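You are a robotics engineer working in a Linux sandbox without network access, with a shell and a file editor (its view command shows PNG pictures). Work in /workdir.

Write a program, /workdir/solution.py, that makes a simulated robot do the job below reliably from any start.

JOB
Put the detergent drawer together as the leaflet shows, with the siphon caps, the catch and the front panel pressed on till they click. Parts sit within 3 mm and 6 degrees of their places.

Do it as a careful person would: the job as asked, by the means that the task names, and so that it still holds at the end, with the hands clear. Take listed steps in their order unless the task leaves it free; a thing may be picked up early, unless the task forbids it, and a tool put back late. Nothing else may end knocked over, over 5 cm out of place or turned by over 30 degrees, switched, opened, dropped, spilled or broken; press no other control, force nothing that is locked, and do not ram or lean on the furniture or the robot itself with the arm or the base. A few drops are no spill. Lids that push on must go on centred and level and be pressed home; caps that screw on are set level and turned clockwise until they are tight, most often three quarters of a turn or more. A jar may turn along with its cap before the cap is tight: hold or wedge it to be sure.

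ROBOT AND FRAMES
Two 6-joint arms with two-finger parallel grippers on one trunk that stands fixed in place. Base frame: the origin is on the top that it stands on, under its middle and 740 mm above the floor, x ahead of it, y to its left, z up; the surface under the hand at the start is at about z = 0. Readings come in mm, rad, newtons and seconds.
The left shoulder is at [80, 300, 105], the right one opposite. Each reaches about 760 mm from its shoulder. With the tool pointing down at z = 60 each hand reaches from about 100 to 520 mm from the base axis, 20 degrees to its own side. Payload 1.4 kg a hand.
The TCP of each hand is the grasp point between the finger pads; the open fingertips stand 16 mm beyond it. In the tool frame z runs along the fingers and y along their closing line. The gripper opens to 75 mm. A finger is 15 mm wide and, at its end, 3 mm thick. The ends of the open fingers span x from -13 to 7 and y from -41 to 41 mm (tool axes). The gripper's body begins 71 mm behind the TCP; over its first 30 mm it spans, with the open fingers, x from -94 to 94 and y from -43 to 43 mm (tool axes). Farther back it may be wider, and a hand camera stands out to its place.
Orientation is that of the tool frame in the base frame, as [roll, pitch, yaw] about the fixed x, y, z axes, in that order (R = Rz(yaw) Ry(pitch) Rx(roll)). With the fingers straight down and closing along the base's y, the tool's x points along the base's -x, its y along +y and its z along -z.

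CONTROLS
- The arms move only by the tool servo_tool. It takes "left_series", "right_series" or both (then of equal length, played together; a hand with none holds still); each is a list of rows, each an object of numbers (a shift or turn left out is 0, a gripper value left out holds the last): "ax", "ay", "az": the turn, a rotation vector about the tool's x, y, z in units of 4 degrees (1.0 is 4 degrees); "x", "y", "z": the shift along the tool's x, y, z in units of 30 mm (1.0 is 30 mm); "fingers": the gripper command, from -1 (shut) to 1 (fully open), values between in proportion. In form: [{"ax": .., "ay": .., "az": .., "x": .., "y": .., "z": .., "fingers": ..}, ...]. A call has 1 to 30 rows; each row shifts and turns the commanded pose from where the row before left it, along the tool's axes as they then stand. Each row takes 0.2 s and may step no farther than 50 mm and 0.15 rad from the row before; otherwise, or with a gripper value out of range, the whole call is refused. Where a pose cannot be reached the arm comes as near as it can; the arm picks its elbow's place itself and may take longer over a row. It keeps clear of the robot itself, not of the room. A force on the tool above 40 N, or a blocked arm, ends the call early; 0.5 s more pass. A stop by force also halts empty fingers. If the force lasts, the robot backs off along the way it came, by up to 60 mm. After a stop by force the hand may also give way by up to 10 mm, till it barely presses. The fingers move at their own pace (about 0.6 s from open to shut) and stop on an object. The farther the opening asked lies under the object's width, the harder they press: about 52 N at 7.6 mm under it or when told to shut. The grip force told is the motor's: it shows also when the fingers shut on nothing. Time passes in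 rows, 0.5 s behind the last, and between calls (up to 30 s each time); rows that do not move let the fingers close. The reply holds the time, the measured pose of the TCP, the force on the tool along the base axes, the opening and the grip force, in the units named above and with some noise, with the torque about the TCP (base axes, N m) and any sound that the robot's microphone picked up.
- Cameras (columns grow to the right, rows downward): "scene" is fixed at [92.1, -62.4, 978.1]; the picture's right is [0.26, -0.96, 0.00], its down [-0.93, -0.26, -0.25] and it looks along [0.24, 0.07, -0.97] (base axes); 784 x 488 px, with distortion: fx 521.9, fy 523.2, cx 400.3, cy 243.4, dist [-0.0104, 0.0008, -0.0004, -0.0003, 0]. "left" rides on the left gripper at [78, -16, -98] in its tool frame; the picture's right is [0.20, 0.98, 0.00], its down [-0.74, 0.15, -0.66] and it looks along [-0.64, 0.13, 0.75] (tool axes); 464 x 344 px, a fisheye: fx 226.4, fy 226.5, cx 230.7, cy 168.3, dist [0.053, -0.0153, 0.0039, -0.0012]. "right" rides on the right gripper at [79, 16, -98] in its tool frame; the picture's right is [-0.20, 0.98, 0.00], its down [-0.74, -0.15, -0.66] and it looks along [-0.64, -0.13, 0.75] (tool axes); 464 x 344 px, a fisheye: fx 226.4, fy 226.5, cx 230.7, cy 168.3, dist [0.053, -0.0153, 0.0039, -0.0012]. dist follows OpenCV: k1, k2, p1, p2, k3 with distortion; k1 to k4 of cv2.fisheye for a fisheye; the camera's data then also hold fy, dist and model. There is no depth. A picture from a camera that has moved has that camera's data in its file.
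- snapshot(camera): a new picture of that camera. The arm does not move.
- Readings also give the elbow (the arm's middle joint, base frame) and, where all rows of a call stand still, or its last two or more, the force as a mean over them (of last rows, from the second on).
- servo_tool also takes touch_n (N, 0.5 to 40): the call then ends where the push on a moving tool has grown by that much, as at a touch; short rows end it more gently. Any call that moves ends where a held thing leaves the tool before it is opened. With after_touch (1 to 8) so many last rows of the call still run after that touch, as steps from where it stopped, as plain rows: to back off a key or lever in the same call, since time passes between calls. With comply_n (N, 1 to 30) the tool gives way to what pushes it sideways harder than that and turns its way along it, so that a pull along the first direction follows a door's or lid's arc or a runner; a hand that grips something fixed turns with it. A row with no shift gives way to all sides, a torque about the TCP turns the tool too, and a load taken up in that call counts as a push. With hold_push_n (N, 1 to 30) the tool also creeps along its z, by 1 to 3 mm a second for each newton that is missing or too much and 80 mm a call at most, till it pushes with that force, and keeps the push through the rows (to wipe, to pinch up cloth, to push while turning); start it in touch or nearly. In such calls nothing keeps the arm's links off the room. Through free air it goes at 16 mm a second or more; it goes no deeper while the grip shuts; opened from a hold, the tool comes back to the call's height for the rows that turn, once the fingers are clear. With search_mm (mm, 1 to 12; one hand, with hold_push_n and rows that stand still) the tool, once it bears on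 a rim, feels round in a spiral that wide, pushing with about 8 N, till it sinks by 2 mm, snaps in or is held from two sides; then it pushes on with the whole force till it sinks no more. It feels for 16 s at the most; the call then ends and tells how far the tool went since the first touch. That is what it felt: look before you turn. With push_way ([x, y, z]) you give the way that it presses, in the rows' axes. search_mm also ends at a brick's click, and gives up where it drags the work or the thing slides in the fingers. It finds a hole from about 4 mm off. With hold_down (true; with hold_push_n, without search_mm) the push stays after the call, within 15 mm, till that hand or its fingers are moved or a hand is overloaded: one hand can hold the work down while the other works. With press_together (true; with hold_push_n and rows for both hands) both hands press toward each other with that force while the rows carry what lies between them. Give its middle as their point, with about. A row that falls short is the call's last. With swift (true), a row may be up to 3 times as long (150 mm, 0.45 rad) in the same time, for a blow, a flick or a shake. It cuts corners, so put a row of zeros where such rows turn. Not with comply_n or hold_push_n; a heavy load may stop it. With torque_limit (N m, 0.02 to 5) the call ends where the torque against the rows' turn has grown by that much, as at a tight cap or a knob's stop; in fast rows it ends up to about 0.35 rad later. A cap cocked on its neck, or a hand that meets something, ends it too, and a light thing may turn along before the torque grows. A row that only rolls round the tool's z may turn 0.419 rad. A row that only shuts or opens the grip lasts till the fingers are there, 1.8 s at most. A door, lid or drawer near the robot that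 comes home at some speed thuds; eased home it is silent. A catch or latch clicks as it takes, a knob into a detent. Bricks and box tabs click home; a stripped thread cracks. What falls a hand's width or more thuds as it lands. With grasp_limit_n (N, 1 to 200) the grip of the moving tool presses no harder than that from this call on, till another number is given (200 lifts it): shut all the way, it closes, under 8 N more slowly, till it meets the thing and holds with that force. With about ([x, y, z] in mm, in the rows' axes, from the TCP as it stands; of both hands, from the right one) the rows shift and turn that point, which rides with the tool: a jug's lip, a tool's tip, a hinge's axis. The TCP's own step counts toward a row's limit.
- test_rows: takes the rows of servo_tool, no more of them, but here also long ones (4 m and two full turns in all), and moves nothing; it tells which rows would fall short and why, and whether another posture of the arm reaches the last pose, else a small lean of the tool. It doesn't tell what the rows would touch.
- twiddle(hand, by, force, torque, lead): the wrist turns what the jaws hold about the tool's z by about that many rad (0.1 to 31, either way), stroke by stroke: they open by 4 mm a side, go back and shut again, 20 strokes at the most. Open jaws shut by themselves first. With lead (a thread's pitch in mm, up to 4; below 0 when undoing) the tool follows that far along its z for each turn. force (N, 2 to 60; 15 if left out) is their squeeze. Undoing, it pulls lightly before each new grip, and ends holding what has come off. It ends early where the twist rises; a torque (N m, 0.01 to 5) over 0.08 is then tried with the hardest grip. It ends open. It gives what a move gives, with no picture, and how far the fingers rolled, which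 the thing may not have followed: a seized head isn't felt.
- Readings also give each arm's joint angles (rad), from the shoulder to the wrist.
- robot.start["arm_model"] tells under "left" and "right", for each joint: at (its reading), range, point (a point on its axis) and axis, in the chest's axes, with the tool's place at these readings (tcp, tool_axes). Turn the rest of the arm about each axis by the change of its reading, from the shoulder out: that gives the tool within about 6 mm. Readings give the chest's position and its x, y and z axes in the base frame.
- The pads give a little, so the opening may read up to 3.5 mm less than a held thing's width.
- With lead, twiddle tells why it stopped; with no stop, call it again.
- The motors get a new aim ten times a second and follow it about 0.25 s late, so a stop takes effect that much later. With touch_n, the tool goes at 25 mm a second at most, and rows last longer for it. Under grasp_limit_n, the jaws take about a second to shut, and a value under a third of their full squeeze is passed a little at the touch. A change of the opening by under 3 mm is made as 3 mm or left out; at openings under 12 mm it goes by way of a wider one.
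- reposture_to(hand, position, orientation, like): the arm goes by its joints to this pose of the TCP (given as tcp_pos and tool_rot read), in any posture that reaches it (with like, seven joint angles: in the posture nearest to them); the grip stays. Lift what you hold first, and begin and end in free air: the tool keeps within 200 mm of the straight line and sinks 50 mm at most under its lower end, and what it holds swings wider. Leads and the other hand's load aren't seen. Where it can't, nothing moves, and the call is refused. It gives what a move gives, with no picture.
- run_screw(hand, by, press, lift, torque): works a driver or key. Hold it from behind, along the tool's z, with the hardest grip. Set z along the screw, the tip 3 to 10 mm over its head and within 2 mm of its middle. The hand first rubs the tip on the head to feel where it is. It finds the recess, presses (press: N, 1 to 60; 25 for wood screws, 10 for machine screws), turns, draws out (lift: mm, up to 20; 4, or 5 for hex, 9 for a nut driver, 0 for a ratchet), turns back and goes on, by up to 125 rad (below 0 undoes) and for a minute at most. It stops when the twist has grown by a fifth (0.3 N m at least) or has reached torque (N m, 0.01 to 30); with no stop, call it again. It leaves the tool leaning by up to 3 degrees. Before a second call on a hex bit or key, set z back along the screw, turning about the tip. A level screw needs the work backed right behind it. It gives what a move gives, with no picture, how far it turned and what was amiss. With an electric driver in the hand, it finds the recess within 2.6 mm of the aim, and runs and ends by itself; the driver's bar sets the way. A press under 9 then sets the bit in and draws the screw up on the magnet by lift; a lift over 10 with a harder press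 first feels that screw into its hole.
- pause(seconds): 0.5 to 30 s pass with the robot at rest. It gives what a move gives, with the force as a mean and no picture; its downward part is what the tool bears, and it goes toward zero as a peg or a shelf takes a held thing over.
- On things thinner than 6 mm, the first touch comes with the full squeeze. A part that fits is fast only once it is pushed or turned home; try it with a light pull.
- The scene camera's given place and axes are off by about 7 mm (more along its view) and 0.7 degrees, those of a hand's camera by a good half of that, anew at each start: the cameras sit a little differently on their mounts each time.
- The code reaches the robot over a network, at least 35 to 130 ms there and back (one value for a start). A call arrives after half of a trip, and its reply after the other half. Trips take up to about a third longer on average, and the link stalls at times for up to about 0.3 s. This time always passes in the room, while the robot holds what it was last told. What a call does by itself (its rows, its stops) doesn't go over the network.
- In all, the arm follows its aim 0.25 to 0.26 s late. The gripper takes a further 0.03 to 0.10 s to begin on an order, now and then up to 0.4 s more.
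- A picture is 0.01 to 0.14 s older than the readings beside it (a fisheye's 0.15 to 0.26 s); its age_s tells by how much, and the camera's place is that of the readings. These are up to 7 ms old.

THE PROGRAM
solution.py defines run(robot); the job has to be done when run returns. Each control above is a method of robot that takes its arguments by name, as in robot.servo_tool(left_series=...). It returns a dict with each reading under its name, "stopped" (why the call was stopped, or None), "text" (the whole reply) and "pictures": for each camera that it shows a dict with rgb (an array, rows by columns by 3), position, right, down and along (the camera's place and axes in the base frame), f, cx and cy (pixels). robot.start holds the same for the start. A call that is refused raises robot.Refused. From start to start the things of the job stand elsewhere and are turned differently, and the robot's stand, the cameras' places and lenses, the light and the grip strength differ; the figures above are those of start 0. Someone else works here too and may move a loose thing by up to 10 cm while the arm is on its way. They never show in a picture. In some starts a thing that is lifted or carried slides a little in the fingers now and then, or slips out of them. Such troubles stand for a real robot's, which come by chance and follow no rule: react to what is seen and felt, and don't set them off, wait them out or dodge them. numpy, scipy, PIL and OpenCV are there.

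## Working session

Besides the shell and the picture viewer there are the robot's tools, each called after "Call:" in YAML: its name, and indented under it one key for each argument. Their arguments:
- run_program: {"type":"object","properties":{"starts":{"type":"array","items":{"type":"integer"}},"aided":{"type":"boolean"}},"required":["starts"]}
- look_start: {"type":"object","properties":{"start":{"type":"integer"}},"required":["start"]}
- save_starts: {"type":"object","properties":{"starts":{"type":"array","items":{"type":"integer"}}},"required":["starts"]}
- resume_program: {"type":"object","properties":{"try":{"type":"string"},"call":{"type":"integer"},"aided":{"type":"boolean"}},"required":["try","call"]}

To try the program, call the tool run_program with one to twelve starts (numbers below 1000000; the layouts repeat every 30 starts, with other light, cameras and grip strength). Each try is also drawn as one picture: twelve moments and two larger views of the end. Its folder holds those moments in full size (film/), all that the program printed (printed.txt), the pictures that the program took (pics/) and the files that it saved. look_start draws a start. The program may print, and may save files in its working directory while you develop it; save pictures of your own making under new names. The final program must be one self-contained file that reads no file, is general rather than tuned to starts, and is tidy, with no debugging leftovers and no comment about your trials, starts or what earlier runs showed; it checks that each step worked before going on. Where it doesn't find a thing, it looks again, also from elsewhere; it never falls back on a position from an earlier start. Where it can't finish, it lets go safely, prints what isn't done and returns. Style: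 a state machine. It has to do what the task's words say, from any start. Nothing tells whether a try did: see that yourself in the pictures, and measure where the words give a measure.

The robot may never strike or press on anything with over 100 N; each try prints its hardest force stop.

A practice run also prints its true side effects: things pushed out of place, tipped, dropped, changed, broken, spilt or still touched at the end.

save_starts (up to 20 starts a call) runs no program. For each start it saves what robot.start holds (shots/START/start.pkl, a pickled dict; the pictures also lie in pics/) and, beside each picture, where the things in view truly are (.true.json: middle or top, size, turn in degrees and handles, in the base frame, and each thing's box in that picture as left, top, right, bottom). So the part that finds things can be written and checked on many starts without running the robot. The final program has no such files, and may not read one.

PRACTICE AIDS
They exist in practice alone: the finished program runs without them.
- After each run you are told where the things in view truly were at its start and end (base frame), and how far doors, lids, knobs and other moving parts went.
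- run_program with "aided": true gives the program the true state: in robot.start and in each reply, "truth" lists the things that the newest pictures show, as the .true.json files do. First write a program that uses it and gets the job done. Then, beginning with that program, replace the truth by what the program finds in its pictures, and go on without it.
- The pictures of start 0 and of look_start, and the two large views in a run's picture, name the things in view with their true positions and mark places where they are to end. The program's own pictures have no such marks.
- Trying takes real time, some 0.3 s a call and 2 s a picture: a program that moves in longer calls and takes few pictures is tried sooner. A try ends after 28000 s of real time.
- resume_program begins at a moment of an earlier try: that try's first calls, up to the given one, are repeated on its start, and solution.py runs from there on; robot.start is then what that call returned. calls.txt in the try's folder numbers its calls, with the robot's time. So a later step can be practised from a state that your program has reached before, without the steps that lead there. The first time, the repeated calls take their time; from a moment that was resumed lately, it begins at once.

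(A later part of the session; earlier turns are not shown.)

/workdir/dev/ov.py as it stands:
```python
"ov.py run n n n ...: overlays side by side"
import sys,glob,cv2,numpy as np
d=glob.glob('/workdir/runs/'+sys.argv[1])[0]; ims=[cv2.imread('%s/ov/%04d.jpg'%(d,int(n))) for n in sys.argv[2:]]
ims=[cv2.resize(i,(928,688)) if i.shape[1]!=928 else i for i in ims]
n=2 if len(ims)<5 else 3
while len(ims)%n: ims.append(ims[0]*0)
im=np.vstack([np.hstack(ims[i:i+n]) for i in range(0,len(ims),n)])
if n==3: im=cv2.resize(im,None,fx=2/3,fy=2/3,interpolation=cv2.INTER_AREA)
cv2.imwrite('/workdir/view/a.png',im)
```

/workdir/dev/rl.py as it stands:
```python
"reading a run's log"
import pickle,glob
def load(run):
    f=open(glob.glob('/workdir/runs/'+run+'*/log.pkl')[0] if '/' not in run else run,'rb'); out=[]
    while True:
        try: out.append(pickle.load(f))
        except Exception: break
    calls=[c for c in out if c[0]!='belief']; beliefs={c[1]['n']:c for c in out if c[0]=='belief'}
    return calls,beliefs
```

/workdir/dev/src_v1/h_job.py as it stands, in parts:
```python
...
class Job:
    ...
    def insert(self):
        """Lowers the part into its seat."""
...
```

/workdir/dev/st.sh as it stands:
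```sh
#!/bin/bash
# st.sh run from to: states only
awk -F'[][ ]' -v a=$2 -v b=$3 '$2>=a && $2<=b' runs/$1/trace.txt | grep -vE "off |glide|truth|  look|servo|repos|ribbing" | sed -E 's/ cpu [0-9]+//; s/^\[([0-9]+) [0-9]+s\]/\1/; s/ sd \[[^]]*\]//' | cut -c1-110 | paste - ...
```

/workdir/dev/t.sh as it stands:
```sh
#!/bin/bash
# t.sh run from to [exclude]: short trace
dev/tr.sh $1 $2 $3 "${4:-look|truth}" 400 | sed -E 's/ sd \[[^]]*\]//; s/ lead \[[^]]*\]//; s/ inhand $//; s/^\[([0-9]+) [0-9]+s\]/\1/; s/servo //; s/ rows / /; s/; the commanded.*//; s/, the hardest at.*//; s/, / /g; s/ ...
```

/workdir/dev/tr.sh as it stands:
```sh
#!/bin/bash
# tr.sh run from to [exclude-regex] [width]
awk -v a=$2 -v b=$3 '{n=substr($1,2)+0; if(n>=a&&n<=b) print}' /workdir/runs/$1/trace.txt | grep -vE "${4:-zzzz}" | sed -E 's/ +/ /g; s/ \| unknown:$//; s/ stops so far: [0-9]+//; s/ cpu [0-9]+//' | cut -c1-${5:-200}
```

```bash
cd /workdir; dev/st.sh 028_start201 0 150 3000; echo; grep -E "look|vs truth" runs/028_start201/trace.txt | head -40 | cut -c1-330
```

```text
0 survey |12 search |18 next_step |18 plan panel|18 plan panel right w 11 pad [72. 12. 28.] +45 -45 [284. 205.  14.] [296. 196.   0.]|18 reach panel|21 straddle panel|27   sink to 0.3 got 0.8|28 grip panel|30 carry panel|33 set_down panel|39   sink to -2.0 got 2.7|39 release panel|44 plan panel|44 find_front panel|46   face True panel(8 -4 -0 t0/0 y135/135)|46 plan panel|46 plan panel left w 20 pad [  0. -10.  65.] +0 +0 [300. 200.  36.] [217. 164.   0.]|46 reach panel|50 inspect panel|52 plan panel|52 plan panel left w 20 pad [  0. -10.  67.] +15 +15 [300. 200.  36.] [257. 204.   0.]|52 reach panel|54 inspect panel|56 plan panel|56 plan panel left w 20 pad [  0. -10.  65.] -15 -15 [300. 200.  36.] [304. 196.   0.]|56 reach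 panel|58 inspect panel|60 plan panel|60 plan panel left w 20 pad [  0. -10.  65.] +0 +0 [300. 200.  36.] [217. 164.   0.]|60 reach panel|62 inspect panel|64 plan panel|64 plan panel left w 20 pad [  0. -10.  65.] +0 +0 [300. 200.  36.] [217. 164.   0.]|64 reach panel|66 inspect panel|68 plan panel|68 plan panel left w 20 pad [  0. -10.  65.] -30 -30 [300. 200.  36.] [303. 196.   0.]|68 reach panel|70 inspect panel|72 plan panel|72 plan panel left w 20 pad [  0. -10.  65.] -15 -15 [297. 202.  36.] [176. 163.   0.]|72 reach panel|74 straddle panel|78   sink to 0.3 got 0.3|79 grip panel|81 carry panel|84 set_down panel|90   sink to -2.0 got 3.8|90 release panel|94 plan panel|94 find_front panel|96   face True panel(-0 -3 0 t0/0 y61/60)|96 plan panel|96 plan panel right w 20 pad [  0. -10.  65.] -30 -30 [176. 162.  36.] final|96 reach panel|99 straddle panel|103   sink to 0.3 got 1.2|104 grip panel|106 carry panel|110 watch panel|113 hook panel|128 lower panel|129   sink to -3.0 got -2.1|129 press panel|135 release panel|140 check panel|145 checked panel taps 3 [ -6.39 -12.08  -2.34  -1.65  -0.52  -3.02]  lose|145 lose panel|146 search panel

[3 13s]   look scene fingers:0.63/62% fingers:0.60/62% drawer:0.50/51% leaflet:0.84/100% softener:0.79/100% bleach:0.85/100% basket:0.80/96% catch:0.91/93% stand:0.71/100% gate:0.83/75% first:0.62/100% second:0.60/100%  | unknown: panel
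[3 13s]     vs truth drawer(0 -7 -0 t0/0 y85/-94)  softener(-3 -3 -0 t0/0 y-84/96) bleach(-1 -10 -0 t0/0 y-77/-77) basket(0 -10 -0 t0/0 y16/-163) catch(-1 -7 -0 t90/90 y106/-147)  gate(-2 -1 0 t4/3 y-90/-90) first(-1 -6 -0 t86/86 y-4/86) second(-2 -10 -1 t0/0 y7/-64)
[4 13s]   look left  drawer:MISS(0.27) | unknown: panel
[4 13s]     vs truth drawer(0 -7 -0 t0/0 y85/-94)
[5 13s]   look right  drawer:MISS(0.33) | unknown: panel
[5 13s]     vs truth drawer(0 -7 -0 t0/0 y85/-94)
[7 37s]   look left  drawer:MISS(0.25) | unknown: panel
[7 37s]     vs truth drawer(0 -7 -0 t0/0 y85/-94)
[10 51s]   look right  drawer:MISS(0.22) | unknown: panel
[10 51s]     vs truth drawer(0 -7 -0 t0/0 y85/-94)
[12 61s]   look scene softener:0.90/100% bleach:0.79/84% stand:0.90/66% gate:0.79/75% first:0.63/100% second:0.67/100% leaflet:0.95/34% panel:0.87/76%  | unknown:
[12 61s]     vs truth  panel(-0 -6 -1 t90/90 y-90/-90) softener(-3 -1 -0 t0/0 y-84/96) bleach(-1 -9 -0 t0/0 y-77/-77)  gate(-3 -2 -0 t4/3 y-90/-90) first(-2 -4 -0 t86/86 y-4/86) second(-2 -8 -1 t0/0 y7/-64)
[14 68s]   look right drawer:0.51/68% basket:0.81/87% first:0.59/100% stand:0.91/80% second:0.70/84% gate:0.72/77% catch:0.81/86% leaflet:0.97/35%  | unknown:
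[14 68s]     vs truth drawer(4 1 -0 t0/0 y85/-94)  basket(4 -1 -0 t0/0 y16/-163) catch(2 0 -0 t90/90 y-160/-147)  gate(0 2 1 t4/3 y-90/-90) first(2 0 -0 t86/86 y-4/86) second(6 -1 -1 t0/0 y7/-64)
[16 72s]   look right panel:0.90/96% first:0.64/100% stand:0.92/70% gate:0.77/77% catch:0.92/83% leaflet:0.91/23% drawer:MISS(0.38) | unknown:
[16 72s]     vs truth drawer(7 -3 -0 t0/0 y85/-94)  panel(5 -2 -1 t90/90 y-89/-90) catch(6 -4 -0 t90/90 y176/-147)  gate(6 -3 1 t4/3 y-90/-90) first(6 -4 -0 t86/86 y-4/86)
[18 83s]   look right drawer:0.55/28% softener:0.92/98% first:0.82/99% stand:0.90/58% gate:0.80/77% second:0.79/100% bleach:0.81/94% basket:0.76/77% catch:0.98/100% leaflet:0.91/57%  | unknown:
[18 83s]     vs truth drawer(16 -3 -0 t0/0 y86/-94)  softener(10 -4 0 t0/0 y-84/96) bleach(11 -2 -0 t0/0 y-77/-77) basket(9 -2 -0 t0/0 y17/-163) catch(10 -2 0 t90/90 y114/-147)  gate(12 -3 0 t4/3 y-90/-90) first(12 -1 -0 t86/86 y-3/86) second(13 -3 -1 t0/0 y7/-64)
[21 94s]   look right panel:0.86/73% drawer:MISS(0.41) | unknown:
[21 94s]     vs truth drawer(16 -4 -0 t0/0 y86/-94) panel(7 -2 -1 t90/90 y-89/-90)
[24 103s]   look right panel:0.84/68% drawer:MISS(0.32) | unknown:
[24 103s]     vs truth drawer(16 -3 -0 t0/0 y86/-94) panel(7 -1 -1 t90/90 y-89/-90)
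[26 112s]   look right panel:0.86/65% drawer:MISS(0.32) | unknown:
[26 112s]     vs truth drawer(16 -3 -0 t0/0 y86/-94) panel(7 -1 -1 t90/90 y-89/-90)
[28 119s]   look right panel:0.85/73% drawer:MISS(0.32) | unknown:
[28 119s]     vs truth drawer(16 -3 -0 t0/0 y86/-94) panel(7 -2 -1 t90/90 y-89/-90)
[31 129s]   look right panel:0.84/74% drawer:MISS(0.36) | unknown:
[31 129s]     vs truth drawer(16 -3 -0 t0/0 y86/-94) panel(10 -3 2 t89/90 y-89/-89)
[33 142s]   look right panel:0.71/74%  | unknown:
[33 142s]     vs truth panel(12 -4 2 t1/0 y135/136)
[36 146s]   look right panel:0.74/74%  | unknown:
[36 146s]     vs truth panel(8 -0 2 t1/1 y135/136)
[38 149s]   look right panel:0.74/74%  | unknown:
[38 149s]     vs truth panel(7 -0 1 t0/0 y135/136)
[44 157s]   look right panel:0.68/100%  | unknown:
[44 157s]     vs truth panel(9 -1 0 t0/0 y134/135)
[46 160s]   look right panel:0.80/100%  | unknown:
[46 160s]     vs truth panel(8 -3 -0 t0/0 y135/135)
[50 174s]   look left panel:0.80/100% drawer:MISS(0.37) | unknown:
[50 174s]     vs truth drawer(16 -2 -0 t0/0 y87/-94)
```

View /workdir/runs/028_start201/film.png

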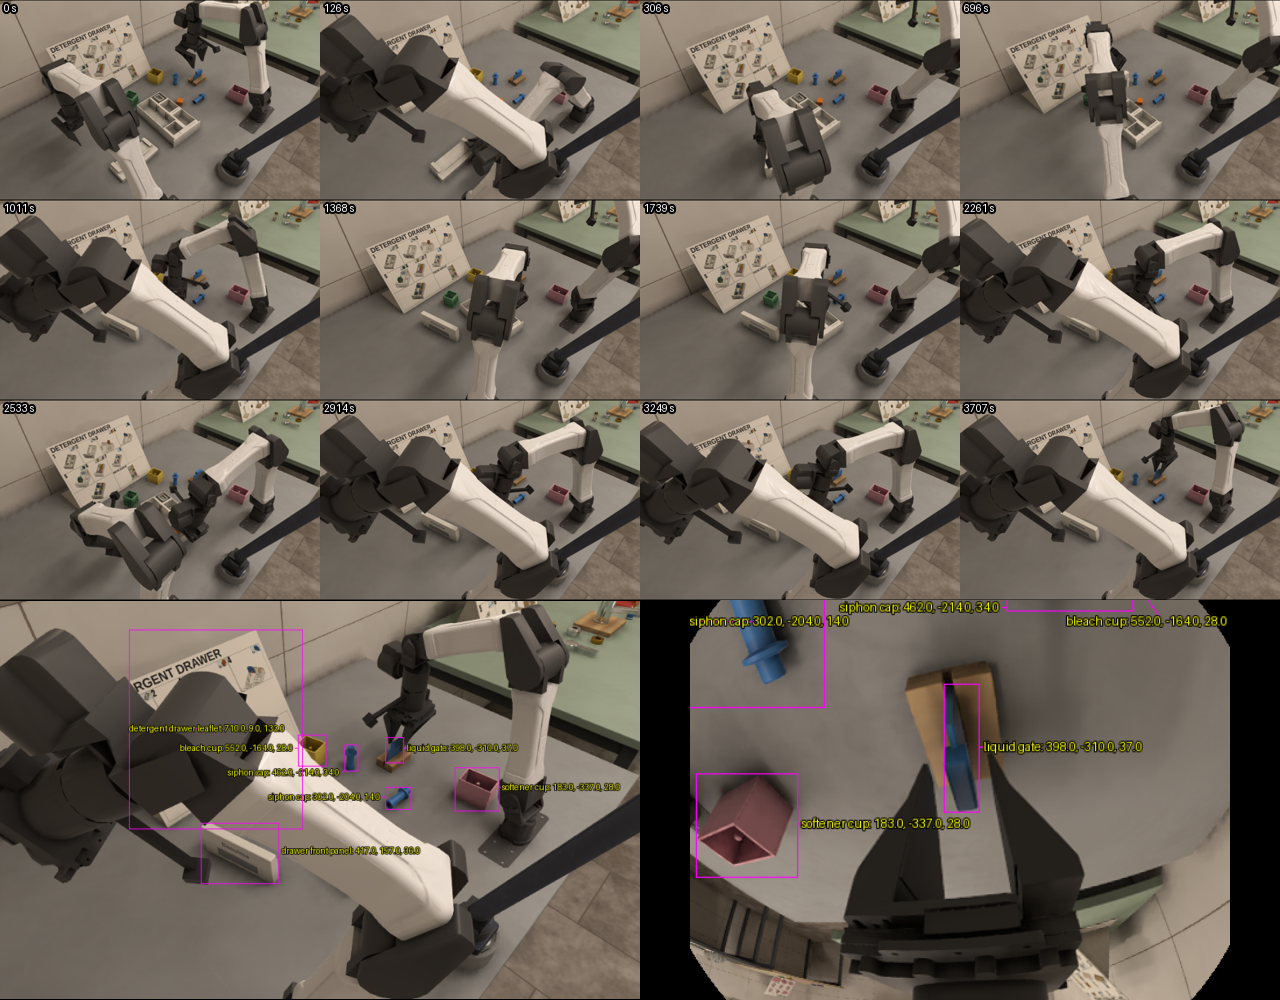

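```bash
cd /workdir; python3 dev/ov.py 028_start201 3 4 7 10 12 14
```

```text
(no output)
```

View /workdir/view/a.png

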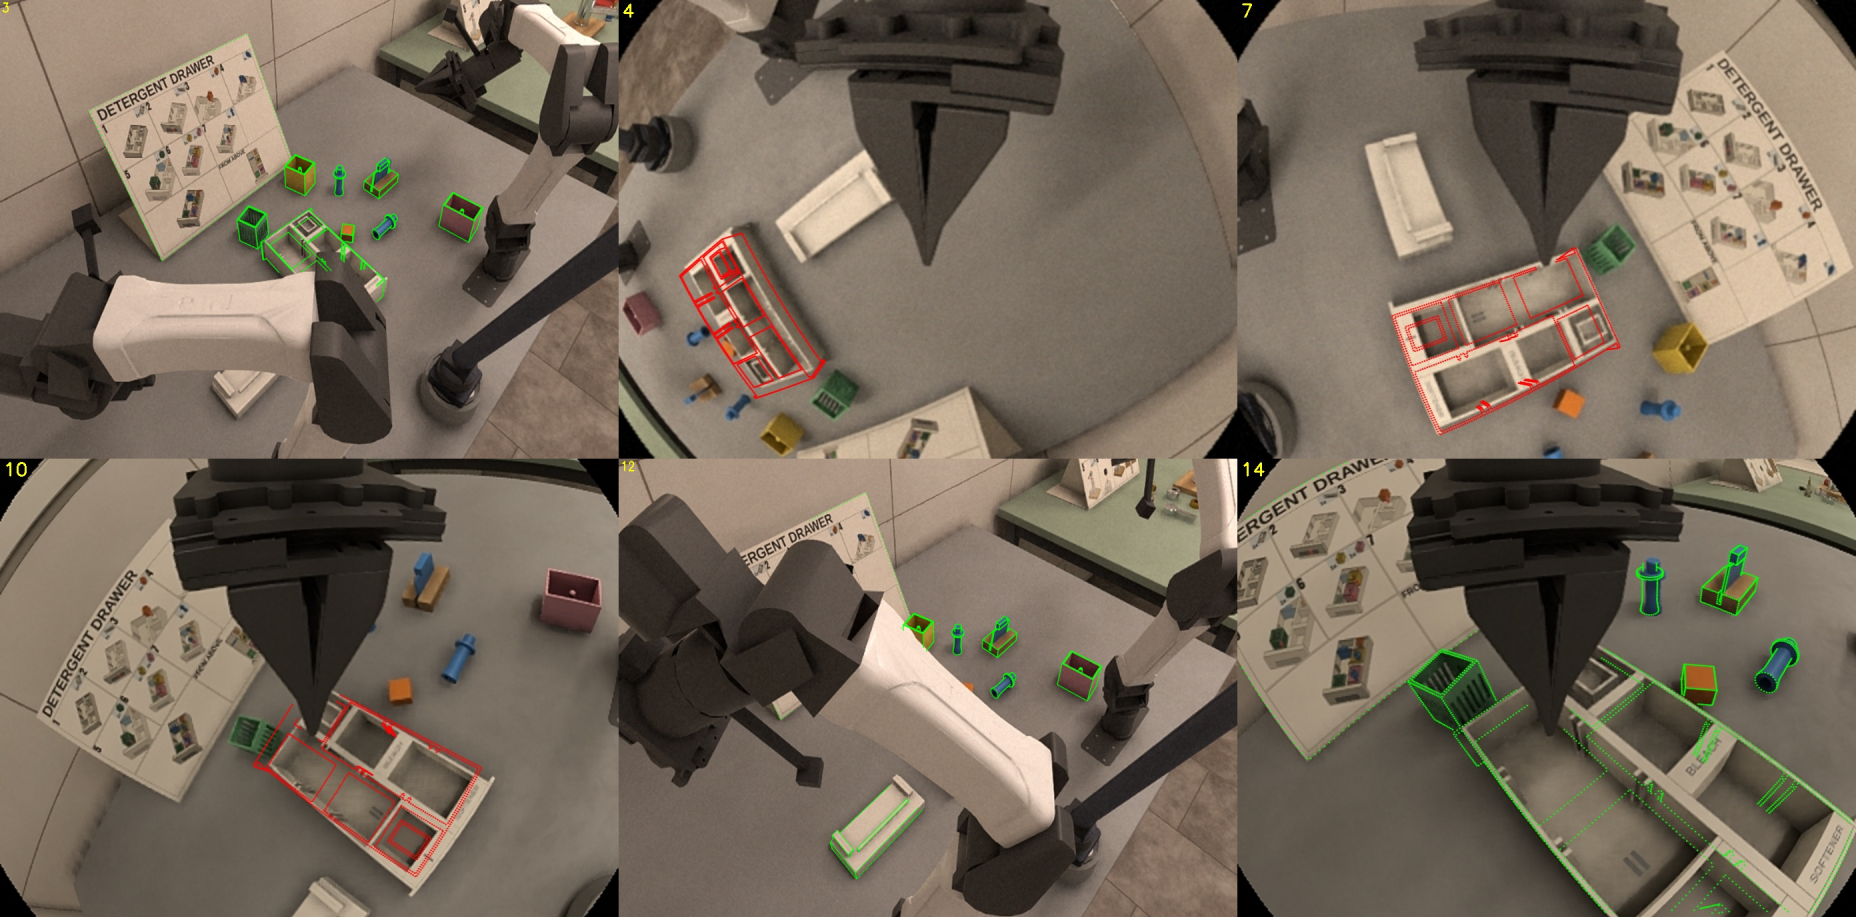

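```bash
cd /workdir; dev/st.sh 028_start198 0 170 3000; echo; dev/t.sh 028_start198 44 60 "look|truth" 260; echo ...;  dev/t.sh 028_start198 118 134 "XXX" 260
```

```text
0 survey |12 search |14 next_step |14 plan panel|14 plan panel left w 11 pad [72. 12. 28.] +45 -45 [188. 183.  14.] [256. 157.   0.]|14 reach panel|17 straddle panel|17 plan panel|17 plan panel left w 11 pad [-72.  10.  28.] +15 +15 [188. 183.  14.] [149. 138.  20.]|17 reach panel|19 straddle panel|23   sink to 0.3 got -0.0|24 grip panel|26 carry panel|29 set_down panel|33   sink to -2.0 got 2.6|33 release panel|37 plan panel|37 plan panel right w 11 pad [72. 12. 28.] +45 -45 [180. 122.  15.] [256. 157.   0.]|37 reach panel|40 straddle panel|44   sink to 0.3 got -0.3|45 grip panel|47 carry panel|50 set_down panel|52 recover panel|52 start_over panel|53 carry panel|57 set_down panel|59 recover panel|59 start_over panel|60 carry panel|64 set_down panel|66 recover panel|66 start_over panel|67 carry panel|71 set_down panel|73 recover panel|73 start_over panel|74 put_away panel|74 carry panel|78 set_down panel|84   sink to -2.0 got 4.4|84 release panel|89 plan panel|89 find_front panel|91   face True panel(-13 3 0 t0/0 y-152/-152)|91 plan panel|91 plan panel left w 20 pad [  0. -10.  67.] +15 +15 [181. 122.  36.] [176. 163.   0.]|91 reach panel|95 straddle panel|99   sink to 0.3 got -0.4|100 grip panel|102 carry panel|106 set_down panel|112   sink to -2.0 got 0.4|112 release panel|116 plan panel|116 find_front panel|118   face True panel(-9 0 0 t0/0 y60/60)|118 plan panel|118 plan panel right w 20 pad [  0. -10.  65.] -30 -30 [181. 158.  36.] final|118 reach panel|122 straddle panel|126   sink to 0.3 got -0.8|127 grip panel|128 recover panel|130 inspect panel|132 plan panel|132 plan panel left w 20 pad [ 20.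 -10.  67.] +30 +30 [180. 160.  36.] final|132 reach panel|135 straddle panel|139   sink to 0.3 got 0.2|140 grip panel|142 carry panel|145 watch panel|148 hook panel|163 lower panel|164   sink to -3.0 got 2.0|164 press panel|166 release panel

44 r 4 [217.2 192.8 42.1] F [2.7 0.6 3.6] w 20.9 0.1 
44 glide short by [-0.3 -0.2 0.6]
44 sink to 0.3 got -0.3
45 off 0.70 [0.54 -0.24 -0.52] [-0.74 -0.18 -0.24]
45 grip panel
46 r 2 [217.3 193.2 42.6] F [5.8 3.9 4.3] w 11.2 37.1 
47 r 13 [220.0 194.6 148.4] F [2.7 2.0 -1.7] w 11.2 37.4 
47 carry panel
49 r 24 [199.0 217.2 125.2] F [1.3 0.6 0.8] w 11.2 36.8 
50 set_down panel
51 r 7 [202.0 218.0 60.7] F [-0.1 0.5 1.9] w 11.2 36.9 
52 r 8 [206.3 216.8 57.7] F [0.5 -0.2 2.0] w 11.2 37.4 
52 recover panel
52 start_over panel
53 r 12 [206.7 214.9 117.4] F [0.5 -8.7 -4.7] w 11.2 37.1 
53 carry panel
55 repos r 0 [206.6 214.9 117.3] F [0.1 -4.5 -2.2] w 11.2 36.6 
56 r 9 [201.0 218.6 134.5] F [0.8 -1.7 -4.4] w 11.2 37.2 
57 set_down panel
58 r 7 [202.4 218.6 61.3] F [-0.7 1.7 2.1] w 11.2 36.7 
59 r 8 [206.7 217.3 55.9] F [0.9 0.6 2.2] w 11.2 37.4 
59 recover panel
59 start_over panel
60 r 12 [205.6 215.4 118.6] F [0.5 -7.3 -4.6] w 11.2 37.1 
60 carry panel
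...
118 look left drawer:0.65/97% panel:0.90/100%
118 vs truth drawer(-9 3 -0 t0/0 y86/85) panel(-10 1 0 t0/0 y60/60)
118 face True panel(-9 0 0 t0/0 y60/60)
118 plan panel
118 plan panel right w 20 pad [0. -10. 65.] -30 -30 [181. 158. 36.] final
118 reach panel
119 l 21 [278.3 450.4 384.4] F [0.4 -1.5 -4.2] w 0.0 38.4 
120 r 30 [179.6 158.5 114.4] F [1.0 0.2 2.5] w 74.9 0.1 
121 r 1 [179.6 158.5 114.3] F [0.8 -0.2 2.2] w 74.9 0.1 
122 look right panel:0.90/100% drawer:0.97/30% panel:0.76/78%
122 vs truth drawer(-9 2 -1 t0/0 y86/85) panel(-10 1 0 t0/0 y60/60)
122 straddle panel
123 r 4 [182.4 159.9 115.8] F [1.1 6.2 2.5] w 39.6 0.0 
124 r 8 [180.7 160.1 106.4] F [0.8 0.0 3.9] w 39.6 0.1 
125 look right drawer:0.95/33% panel:0.71/78%
125 vs truth drawer(-9 2 -1 t0/0 y86/85) panel(-10 1 0 t0/0 y60/60)
125 off 0.66 [-0.22 -0.53 25.72] [-0.46 -0.05 -0.12]
126 r 7 [180.1 160.8 79.7] F [0.9 0.3 2.4] w 39.6 0.1 
126 glide short by [1.1 0. 1.1]
126 sink to 0.3 got -0.8
127 look right drawer:0.93/26% panel:0.70/79%
127 vs truth drawer(-9 2 -1 t0/0 y86/85) panel(-10 1 0 t0/0 y60/60)
127 off 0.69 [-0.34 -0.5 -1.36] [-0.4 -0.05 -0.21]
127 grip panel
128 r 2 [181.9 162.9 81.3] F [0.2 -1.4 -0.6] w 18.7 36.2 stopped in row 1 (right hand): the force on the tool passed its limit at 40 N (the readings are from after the stop)
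128 recover panel
129 r 2 [181.7 162.9 81.3] F [-0.5 -2.1 -1.0] w 25.9 0.0
130 r 8 [181.9 164.0 117.1] F [0.5 -0.5 -2.9] w 25.9 0.2
130 inspect panel
131 r 12 [182.2 152.6 142.4] F [-2.6 -10.7 -5.8] w 0.0 38.6
132 look right drawer:0.96/64% panel:0.89/72% bleach:0.81/100% leaflet:0.90/66%
132 vs truth drawer(-8 3 -1 t0/0 y86/85) panel(-10 1 0 t0/0 y60/59) bleach(-10 4 -0 t0/0 y-66/-66)
132 plan panel
132 plan panel left w 20 pad [20. -10. 67.] +30 +30 [180. 160. 36.] final
132 reach panel
133 r 30 [268.8 -441.0 392.3] F [2.2 1.6 4.5] w 0.0 39.1
134 l 21 [205.4 170.1 111.7] F [0.0 1.2 1.2] w 74.9 0.1
```

```bash
cd /workdir; dev/st.sh 028_start202 50 620 7000 | sed -E 's/\|[0-9]+ (reach|straddle|grip|carry|watch|release|accept|next_step|lower|set_down) [a-z ]+//g'; echo; tail -4 runs/028_start203/trace.txt | cut -c1-500; grep "checked gate" runs/028_start203/trace.txt
```

```text
50 lower panel|51   sink to -3.0 got 0.5|51 press panel|58 check panel|58 checked panel taps 3 [-0.19 -0.13 -0.04 -0.35  0.51 -0.09] click accept|58 plan catch|58 find_ribs catch|62 plan catch|62 plan catch right w 30 pad [ 4.  0. 20.] +0 +0 [ 303. -128.   10.] [ 344. -107.   10.]|71   sink to 0.3 got 0.5|81   sink to -2.0 got 0.5|85 plan catch|85 find_ribs catch|89 plan catch|89 plan catch right w 30 pad [ 8.  0. 29.] -45 +45 [ 340. -120.   10.] [ 220. -240.    0.]|95   sink to 0.3 got -0.2|107   sink to -2.0 got 7.2|111 plan catch|111 find_ribs catch|113 plan catch|113 plan catch right w 30 pad [4. 0. 5.] +0 +0 [ 215. -211.   10.] [ 344. -147.   10.]|119   sink to 0.3 got 0.1|129   sink to -2.0 got 0.1|133 plan catch|133 find_ribs catch|141 plan catch|141 plan catch right w 30 pad [ 4.  0. 20.] +0 +0 [ 340. -161.   10.] [ 340. -106.   10.]|147   sink to 0.3 got -1.4|157   sink to -2.0 got 0.9|161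 plan catch|161 find_ribs catch|163 plan catch|163 plan catch right w 30 pad [ 8.  0. 29.] -45 +45 [ 340. -120.   10.] [ 300. -200.    0.]|169   sink to 0.3 got 0.1|179   sink to -2.0 got -0.1|183 plan catch|183 find_ribs catch|185 plan catch|185 plan catch right w 20 pad [ 0.  0. 27.] +15 +15 [ 300. -199.   14.] final|193   sink to 0.3 got 0.3|202 enter catch|206   sink to 4.0 got 2.1|207   sink to -3.0 got 1.0|207 press catch|217 check catch|217 checked catch taps 0 [-0.02  0.11  0.51  0.39  0.37  0.75] click accept|217 plan gate|217 plan gate right w 12 pad [ 0.  0. 58.] -23 -22 [ 403. -253.   37.] final|224   sink to 0.3 got -4.9|226   sink to 54.0 got 55.9|229   sink to 4.1 got -0.6|238 enter gate|245   sink to 34.0 got 41.4|245 enter gate|252   sink to 34.0 got 34.3|253   sink to -3.0 got 3.0|258 check gate|259 checked gate taps 1 [-0.48 -0.4   0.74  0.06 -0.28 -0.27]  accept|259 plan basket|259 plan basket left w 46 pad [ 0.  0. 55.] +0 +0 [276. 459.  28.] final|266   sink to 0.3 got -0.4|275 enter basket|282   sink to 34.0 got 34.3|283   sink to -3.0 got 0.2|288 check basket|289 checked basket taps 0 [-0.35 -0.33  0.23 -0.21  0.16 -0.74]  accept|289 plan bleach cup|289 plan bleach cup left w 60 pad [ 0.  0. 55.] +15 +15 [262. 292.  28.] final|298   sink to 0.3 got 0.5|308 enter bleach cup|315   sink to 34.0 got 34.4|316   sink to -3.0 got 0.1|321 check bleach cup|322 checked bleach cup taps 0 [ 0.11  0.22  0.24  0.12 -0.05  0.36]  accept|322 plan softener cup|322 plan softener cup left w 50 pad [ 0.  0. 57.] -15 -15 [ 219. -144.   28.] final|331   sink to 0.3 got 0.3|341 enter softener cup|348   sink to 34.0 got 32.5|349   sink to -3.0 got 0.6|354 check softener cup|355 checked softener cup taps 0 [ 0.08  0.78  0.59  0.54 -0.   -0.25]  accept|355 plan first cap|355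 plan first cap right w 16 pad [ 0.  0. 62.] +15 +15 [ 439. -143.   33.] final|364   sink to 0.3 got 0.2|375 enter first cap|385   sink to 20.0 got 20.8|386   sink to -3.0 got 0.8|386 press first cap|395 check first cap|395 checked first cap taps 0 [-0.04  0.01  1.74 -0.77  0.05 -0.  ] click accept|395 plan second cap|395 plan second cap right w 16 pad [ 0.  3. 66.] +29 -60 [ 244. -267.   14.] [220. -80.   0.]|403   sink to 0.3 got -0.1|413   sink to -2.0 got -0.2|417 plan second cap|417 plan second cap left w 16 pad [ 0.  0. 62.] +15 +15 [217. -81.  34.] final|421 inspect second cap|423 plan second cap|423 plan second cap left w 16 pad [ 0.  0. 62.] +15 +15 [217. -79.  33.] final|429   sink to 0.3 got -1.8|434 plan second cap|434 plan second cap left w 16 pad [ 0.  0. 62.] +15 +15 [215. -78.  33.] final|437 inspect second cap|439 plan second cap|439 plan second cap right w 16 pad [ 0.  0. 62.] +15 +15 [215. -78.  33.] final|449   sink to 0.3 got 0.3|458 enter second cap|471   sink to 20.0 got 40.4|471 enter second cap|478   sink to 20.0 got 40.8|478 enter second cap|485   sink to 20.0 got 41.1|485 enter second cap|492   sink to 20.0 got 41.2|492 start_over second cap|500 enter second cap|513   sink to 20.0 got 41.1|513 enter second cap|517   sink to 20.0 got 41.0|517 enter second cap|524   sink to 20.0 got 40.8|524 start_over second cap|532 enter second cap|542   sink to 20.0 got 39.7|542 enter second cap|549   sink to 20.0 got 40.4|549 enter second cap|559   sink to 20.0 got 40.8|559 start_over second cap|560 put_away second cap|571   sink to -2.0 got -0.6|575 plan second cap|575 plan second cap left w 16 pad [ 0.  0. 62.] +0 -1 [220. -77.  33.] final|582   sink to 0.3 got -0.8|591 enter second cap|595   sink to 20.0 got 26.8|595 enter second cap|605   sink to 20.0 got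 20.2|606   sink to -3.0 got 1.3|606 press second cap|615 check second cap|615 checked second cap taps 1 [-0.43 -0.02  1.93  0.17  0.01  0.  ] click accept|615 finish se

[344 596s]     servo r 21 rows [271.2, -444.1, 389.5] F [1.2, 0.1, -3.8] w 0.0 41.6 
[344 596s] plans/taps panel:1/3 catch:1/1 gate:1/0 basket:1/0 bleach:1/0 softener:1/0 first:3/0 second:1/0
[345 596s]   look scene panel:0.78/42% softener:0.83/63% basket:0.75/28% stand:0.89/100% second:0.87/76% leaflet:0.95/53%  | unknown:
[345 596s]     vs truth  panel(-5 1 -1 t1/0 y-61/-60) softener(-4 1 -0 t0/0 y-60/-60) basket(-6 1 -1 t0/0 y-60/120)  second(-4 1 -1 t0/0 y30/-46)
[126 230s] checked gate taps 0 [-0.25  0.03  0.32  0.13  0.18 -0.3 ] sd [0.64 0.57 0.58 0.63 0.64 0.54]  accept
```

```bash
cd /workdir; grep -E "^\[(52|59) " runs/028_start198/trace.txt | cut -c1-600; python3 - <<'EOF'
import sys; sys.path.insert(0,'/workdir/dev')
from rl import load
C,B=load('028_start198')
print(C[52][2]['text'])
print(C[128][2]['text'])
EOF
```

```text
[52 124s]     servo r 8 rows [206.3, 216.8, 57.7] F [0.5, -0.2, 2.0] w 11.2 37.4 
[52 124s] recover panel cpu 20
[52 124s] start_over panel cpu 20
[59 134s]     servo r 8 rows [206.7, 217.3, 55.9] F [0.9, 0.6, 2.2] w 11.2 37.4 
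[59 134s] recover panel cpu 20
[59 134s] start_over panel cpu 20
time_s: 123.7
left_tcp_pos: [270.3, 444.5, 392.8]
left_tool_rot: [3.136, 1.016, -2.538]
left_contact_force: [0.0, -0.9, 0.1]
left_moment: [-0.12, 0.06, -0.01]
left_gripper_width: 0.0
left_finger_force: 38.0
left_joint angles: [-0.595, -0.361, 0.0, 1.225, 1.262, 1.583, 0.003]
left_elbow: [-1.0, 259.1, 352.2]
right_tcp_pos: [206.3, 216.8, 57.7]
right_tool_rot: [3.012, 0.812, -2.782]
right_contact_force: [0.5, -0.2, 2.0]
right_moment: [-0.09, 0.09, 0.08]
right_gripper_width: 11.2
right_finger_force: 37.4
right_joint angles: [1.421, 0.66, 0.0, 1.347, 0.539, 2.171, 0.817]
right_elbow: [87.1, -119.9, 314.1]
right hand out of reach, approached as far as the arm can: row 5 (row 5: the arm would meet the robot's body; short by 4.0 mm and 0.0 rad)
right joints allow a turn about the tool's z of: [0.0, -1.047]
chest position: [0.1, 0.0, 104.9]
chest axes: [[1.0, 0.0, 0.0], [0.0, 1.0, 0.0], [0.0, 0.0, 1.0]]
time_s: 264.0
left_tcp_pos: [278.1, 450.1, 385.0]
left_tool_rot: [-3.135, 0.991, -2.534]
left_contact_force: [-0.1, -0.4, -0.6]
left_mean force: [0.1, -1.84, -2.89]
left_moment: [0.0, -0.01, 0.04]
left_gripper_width: 0.0
left_finger_force: 38.7
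left_joint angles: [-0.607, -0.335, 0.0, 1.234, 1.251, 1.564, 0.0]
left_elbow: [5.0, 261.9, 354.0]
right_tcp_pos: [181.9, 162.9, 81.3]
right_tool_rot: [3.075, 0.571, -2.21]
right_contact_force: [0.2, -1.4, -0.6]
right_mean force: [0.79, -0.17, 4.57]
right_moment: [-0.05, -0.02, -0.03]
right_gripper_width: 18.7
right_finger_force: 36.2
right_joint angles: [1.335, 0.457, 0.0, 1.489, 0.639, 1.723, 0.34]
right_elbow: [92.0, -167.0, 342.0]
right joints allow a turn about the tool's z of: [1.745, -2.443]
chest position: [0.1, 0.0, 104.9]
chest axes: [[1.0, 0.0, 0.0], [0.0, 1.0, 0.0], [0.0, 0.0, 1.0]]
stops so far: 1, the hardest at 40 N
stopped in row 1 (right hand): the force on the tool passed its limit at 40 N (the readings are from after the stop); the commanded pose is now the measured one
```

```bash
cd /workdir; dev/t.sh 028_start202 439 486 "XXX" 230 | grep -v "glide short" | cut -c1-230
```

```text
439 look left panel:0.94/28% softener:0.95/28% second:0.69/100% stand:0.82/100%
439 vs truth panel(-7 5 -1 t0/0 y-114/-115) softener(-5 6 -0 t0/0 y66/64) second(-2 5 -1 t0/0 y-90/-47)
439 plan second cap
439 plan second cap right w 16 pad [0. 0. 62.] +15 +15 [215. -78. 33.] final
439 reach second cap
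440 l 30 [267.8 440.8 392.1] F [1.4 -1.0 0.4] w 0.0 41.9 
441 r 30 [215.8 -85.9 104.3] F [1.5 0.3 2.7] w 74.9 0.1 
442 r 1 [215.8 -86.0 104.3] F [0.5 -0.5 1.9] w 74.9 0.1 
443 look right drawer:0.78/56% panel:0.50/34% second:0.65/100% bleach:0.91/64% first:0.85/76% catch:0.89/65%
443 vs truth drawer(-5 7 -0 t0/0 y-114/-115) panel(-7 5 -1 t0/0 y-114/-115) bleach(-4 7 -0 t0/0 y67/65) catch(-3 9 -0 t0/0 y-113/66) first(-4 7 -1 t0/0 y-98/165) second(-2 5 -1 t0/0 y-135/-47)
443 straddle second cap
444 r 4 [217.1 -88.7 98.7] F [-1.2 0.7 2.6] w 36.0 0.1 
445 r 8 [216.4 -89.5 90.7] F [0.3 -0.9 2.6] w 36.0 0.0 
446 look right drawer:0.80/56% second:0.63/100%
446 vs truth drawer(-5 7 -0 t0/0 y-114/-115) second(-1 5 -1 t0/0 y-135/-47)
446 off 2.10 [0.95 1.28 22.04] [-0.56 0.18 -0.44]
447 r 8 [215.2 -90.3 88.6] F [1.8 -0.5 2.6] w 36.0 0.0 
448 look right drawer:0.81/56% second:0.65/100%
448 vs truth drawer(-5 7 -0 t0/0 y-114/-115) second(-1 5 -1 t0/0 y-135/-47)
448 off 0.62 [-0.23 0.4 20. ] [-0.09 -0.09 0.3 ]
449 r 5 [214.5 -90.5 68.9] F [0.0 1.1 3.7] w 36.0 0.1 
449 sink to 0.3 got 0.3
450 look right drawer:0.85/49% second:0.59/100%
450 vs truth drawer(-5 7 -0 t0/0 y-114/-115) second(-1 5 -1 t0/0 y-135/-47)
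450 off 1.53 [-1.26 -0.35 0.39] [-0.36 -0.13 0.28]
450 grip second cap
451 r 2 [214.9 -90.4 68.8] F [-0.4 -0.4 3.4] w 14.9 41.7 
452 r 14 [214.4 -92.9 165.3] F [1.4 -1.2 -4.2] w 14.9 42.4 
452 carry second cap
453 look right drawer:0.70/62% second:0.58/75%
453 vs truth drawer(-5 7 -0 t0/0 y-114/-115) second(-2 4 1 t6/6 y-135/-47)
454 r 15 [233.0 43.3 160.9] F [-1.0 -5.2 -2.8] w 14.9 41.6 
455 look right drawer:0.57/34% panel:0.78/36% softener:0.83/44% bleach:0.91/51% basket:0.91/63% first:0.72/83% second cap:MISS(0.44)
455 vs truth drawer(-5 7 -0 t0/0 y-114/-115) panel(-7 5 -1 t0/0 y-114/-115) softener(-5 6 -0 t0/0 y66/64) bleach(-4 7 -0 t0/0 y67/65) basket(-7 7 -0 t0/0 y-114/64) first(-4 7 -1 t0/0 y-98/165) second(-5 5 -0 t1/1 y-84/3)
455 watch second cap
456 r 5 [233.9 42.1 136.7] F [0.9 7.1 1.6] w 14.9 42.1 
457 l 24 [299.7 181.7 144.3] F [0.4 1.1 1.7] w 0.0 41.3 
458 look left drawer:0.63/40% softener:0.77/63% second:0.55/75%
458 vs truth drawer(-5 8 -0 t0/0 y-114/-115) softener(-5 6 -0 t0/0 y66/64) second(-5 4 -1 t0/0 y-84/3)
458 enter second cap
459 r 8 [233.7 42.2 125.0] F [1.1 0.6 2.2] w 14.9 42.1 
460 look right drawer:0.60/29% softener:0.60/45% second:0.52/76%
460 vs truth drawer(-5 8 -0 t0/0 y-114/-115) softener(-5 6 -0 t0/0 y66/64) second(-7 7 -1 t1/0 y-84/3)
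461 look left drawer:0.68/45% softener:0.74/60% second cap:MISS(0.31)
461 vs truth drawer(-5 8 -0 t0/0 y-114/-115) softener(-5 6 -0 t0/0 y66/64) second(-7 7 0 t1/0 y-84/3)
461 off 3.63 [-1.61 3.2 48.25] [-0.02 0.17 -0.25] inhand [1.34 0.11 0.69 0.01 -0.65 0.01]
462 r 8 [234.5 39.4 119.6] F [0.8 -0.5 2.0] w 14.9 41.5 
463 look right drawer:0.51/29% softener:0.57/47% second:0.54/76%
463 vs truth drawer(-5 8 -0 t0/0 y-114/-115) softener(-5 6 -0 t0/0 y66/64) second(-9 8 -0 t1/1 y-84/3)
464 look left drawer:0.68/46% softener:0.73/59% second cap:MISS(0.03)
464 vs truth drawer(-5 8 -0 t0/0 y-114/-115) softener(-5 6 -0 t0/0 y66/64) second(-9 8 -0 t1/1 y-84/3)
464 off 2.56 [-2.49 0.51 42.71] [-0.24 0.24 0.09] inhand [1.4 0.1 0.5 -0.04 -0.65 -0. ]
465 r 8 [236.7 38.8 122.5] F [2.2 -0.5 2.2] w 14.9 42.1 
466 look right drawer:0.70/27% softener:0.55/46% second:0.57/76%
466 vs truth drawer(-5 8 -0 t0/0 y-114/-115) softener(-5 6 -0 t0/0 y66/64) second(-8 7 0 t0/1 y-84/3)
467 look left drawer:0.69/46% softener:0.75/59% second cap:MISS(0.04)
467 vs truth drawer(-5 8 -0 t0/0 y-114/-115) softener(-5 6 -0 t0/0 y66/64) second(-8 7 0 t0/1 y-84/3)
467 off 1.54 [1.51 -0.18 45.99] [-0.2 -0.32 -0.08] inhand [1.49 0.1 0.35 -0.05 -0.68 -0.01]
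468 r 8 [235.7 38.6 122.9] F [0.6 -0.5 1.6] w 14.9 41.8 
469 look right drawer:0.61/28% softener:0.56/46% second:0.50/76%
469 vs truth drawer(-5 8 -0 t0/0 y-114/-115) softener(-5 6 -0 t0/0 y66/64) second(-8 8 -0 t0/1 y-84/3)
470 look left drawer:0.67/45% softener:0.75/59% second cap:MISS(0.07)
470 vs truth drawer(-5 8 -0 t0/0 y-114/-115) softener(-5 6 0 t0/0 y66/64) second(-7 8 -0 t0/1 y-84/3)
470 off 0.71 [0.6 -0.31 46.63] [-0. -0.28 -0.18] inhand [1.54 0.11 0.21 -0.06 -0.66 -0.01]
471 r 13 [235.4 36.7 116.3] F [-1.6 0.6 15.6] w 14.9 42.7 
471 sink to 20.0 got 40.4
471 enter second cap
472 r 9 [235.6 37.2 120.4] F [0.2 -1.2 2.5] w 14.9 41.8 
473 look right drawer:0.66/31% softener:0.55/46% second:0.52/76%
473 vs truth drawer(-4 8 -0 t0/0 y-114/-115) softener(-5 6 0 t0/0 y66/65) second(-7 7 1 t0/1 y-84/3)
474 look left drawer:0.68/46% softener:0.74/58% second cap:MISS(0.22)
474 vs truth drawer(-4 8 -0 t0/0 y-114/-115) softener(-5 6 0 t0/0 y66/65) second(-7 7 1 t0/1 y-84/3)
474 off 1.76 [0.04 -1.75 44.56] [-0.04 0.01 -0.07] inhand [1.63 0.11 0.15 -0.07 -0.83 -0. ]
475 r 8 [235.7 38.2 121.0] F [1.0 0.1 3.7] w 14.9 41.9 
476 look right drawer:0.68/31% softener:0.53/45% second:0.52/75%
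476 vs truth drawer(-4 8 -0 t0/0 y-114/-115) softener(-5 6 0 t0/0 y66/65) second(-7 7 0 t0/0 y-84/3)
477 look left drawer:0.68/46% softener:0.75/58% second cap:MISS(0.10)
477 vs truth drawer(-4 8 -1 t0/0 y-114/-115) softener(-5 6 -0 t0/0 y66/65) second(-7 7 0 t0/0 y-84/3)
477 off 0.64 [-0.15 -0.62 45. ] [0.16 0.02 -0.04] inhand [1.68 0.12 -0.06 -0.07 -0.81 -0. ]
478 r 11 [235.5 38.1 116.4] F [-1.7 0.2 13.1] w 14.9 41.5 
478 sink to 20.0 got 40.8
478 enter second cap
479 r 9 [236.5 39.4 122.1] F [0.8 0.2 2.0] w 14.9 41.8 
480 look right drawer:0.66/31% softener:0.53/46% second:0.56/75%
480 vs truth drawer(-4 8 -1 t0/0 y-113/-115) softener(-5 6 0 t1/0 y66/65) second(-7 7 0 t1/1 y-84/3)
481 look left drawer:0.67/45% softener:0.73/58% second cap:MISS(0.23)
481 vs truth drawer(-4 8 -1 t0/0 y-114/-115) softener(-5 6 -0 t1/0 y66/65) second(-7 8 0 t1/1 y-84/3)
481 off 1.16 [0.46 1.04 46.25] [-0.05 0.07 -0.07] inhand [1.82 0.12 -0.26 -0.06 -1.04 0. ]
482 r 8 [235.7 39.1 121.5] F [2.1 -0.5 2.7] w 14.9 42.0 
483 look right drawer:0.67/31% softener:0.53/45% second:0.54/75%
483 vs truth drawer(-4 8 -1 t0/0 y-114/-115) softener(-5 6 0 t1/0 y66/65) second(-7 7 1 t1/1 y-84/3)
484 look left drawer:0.68/45% softener:0.73/58% second cap:MISS(0.08)
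484 vs truth drawer(-4 8 -1 t0/0 y-114/-115) softener(-5 6 -0 t1/0 y66/65) second(-7 7 1 t1/1 y-84/3)
484 off 0.89 [-0.77 0.42 45.48] [-0.25 0.23 -0.07] inhand [1.88 0.12 -0.29 -0.08 -1.13 -0. ]
485 r 12 [235.8 37.2 116.6] F [-2.3 1.7 14.0] w 14.9 42.2 
485 sink to 20.0 got 41.1
485 enter second cap
486 r 9 [235.7 40.0 121.8] F [1.3 0.4 2.4] w 14.9 41.5 
```

```bash
cd /workdir; python3 dev/ov.py 028_start202 448 469 470 477
```

```text
(no output)
```

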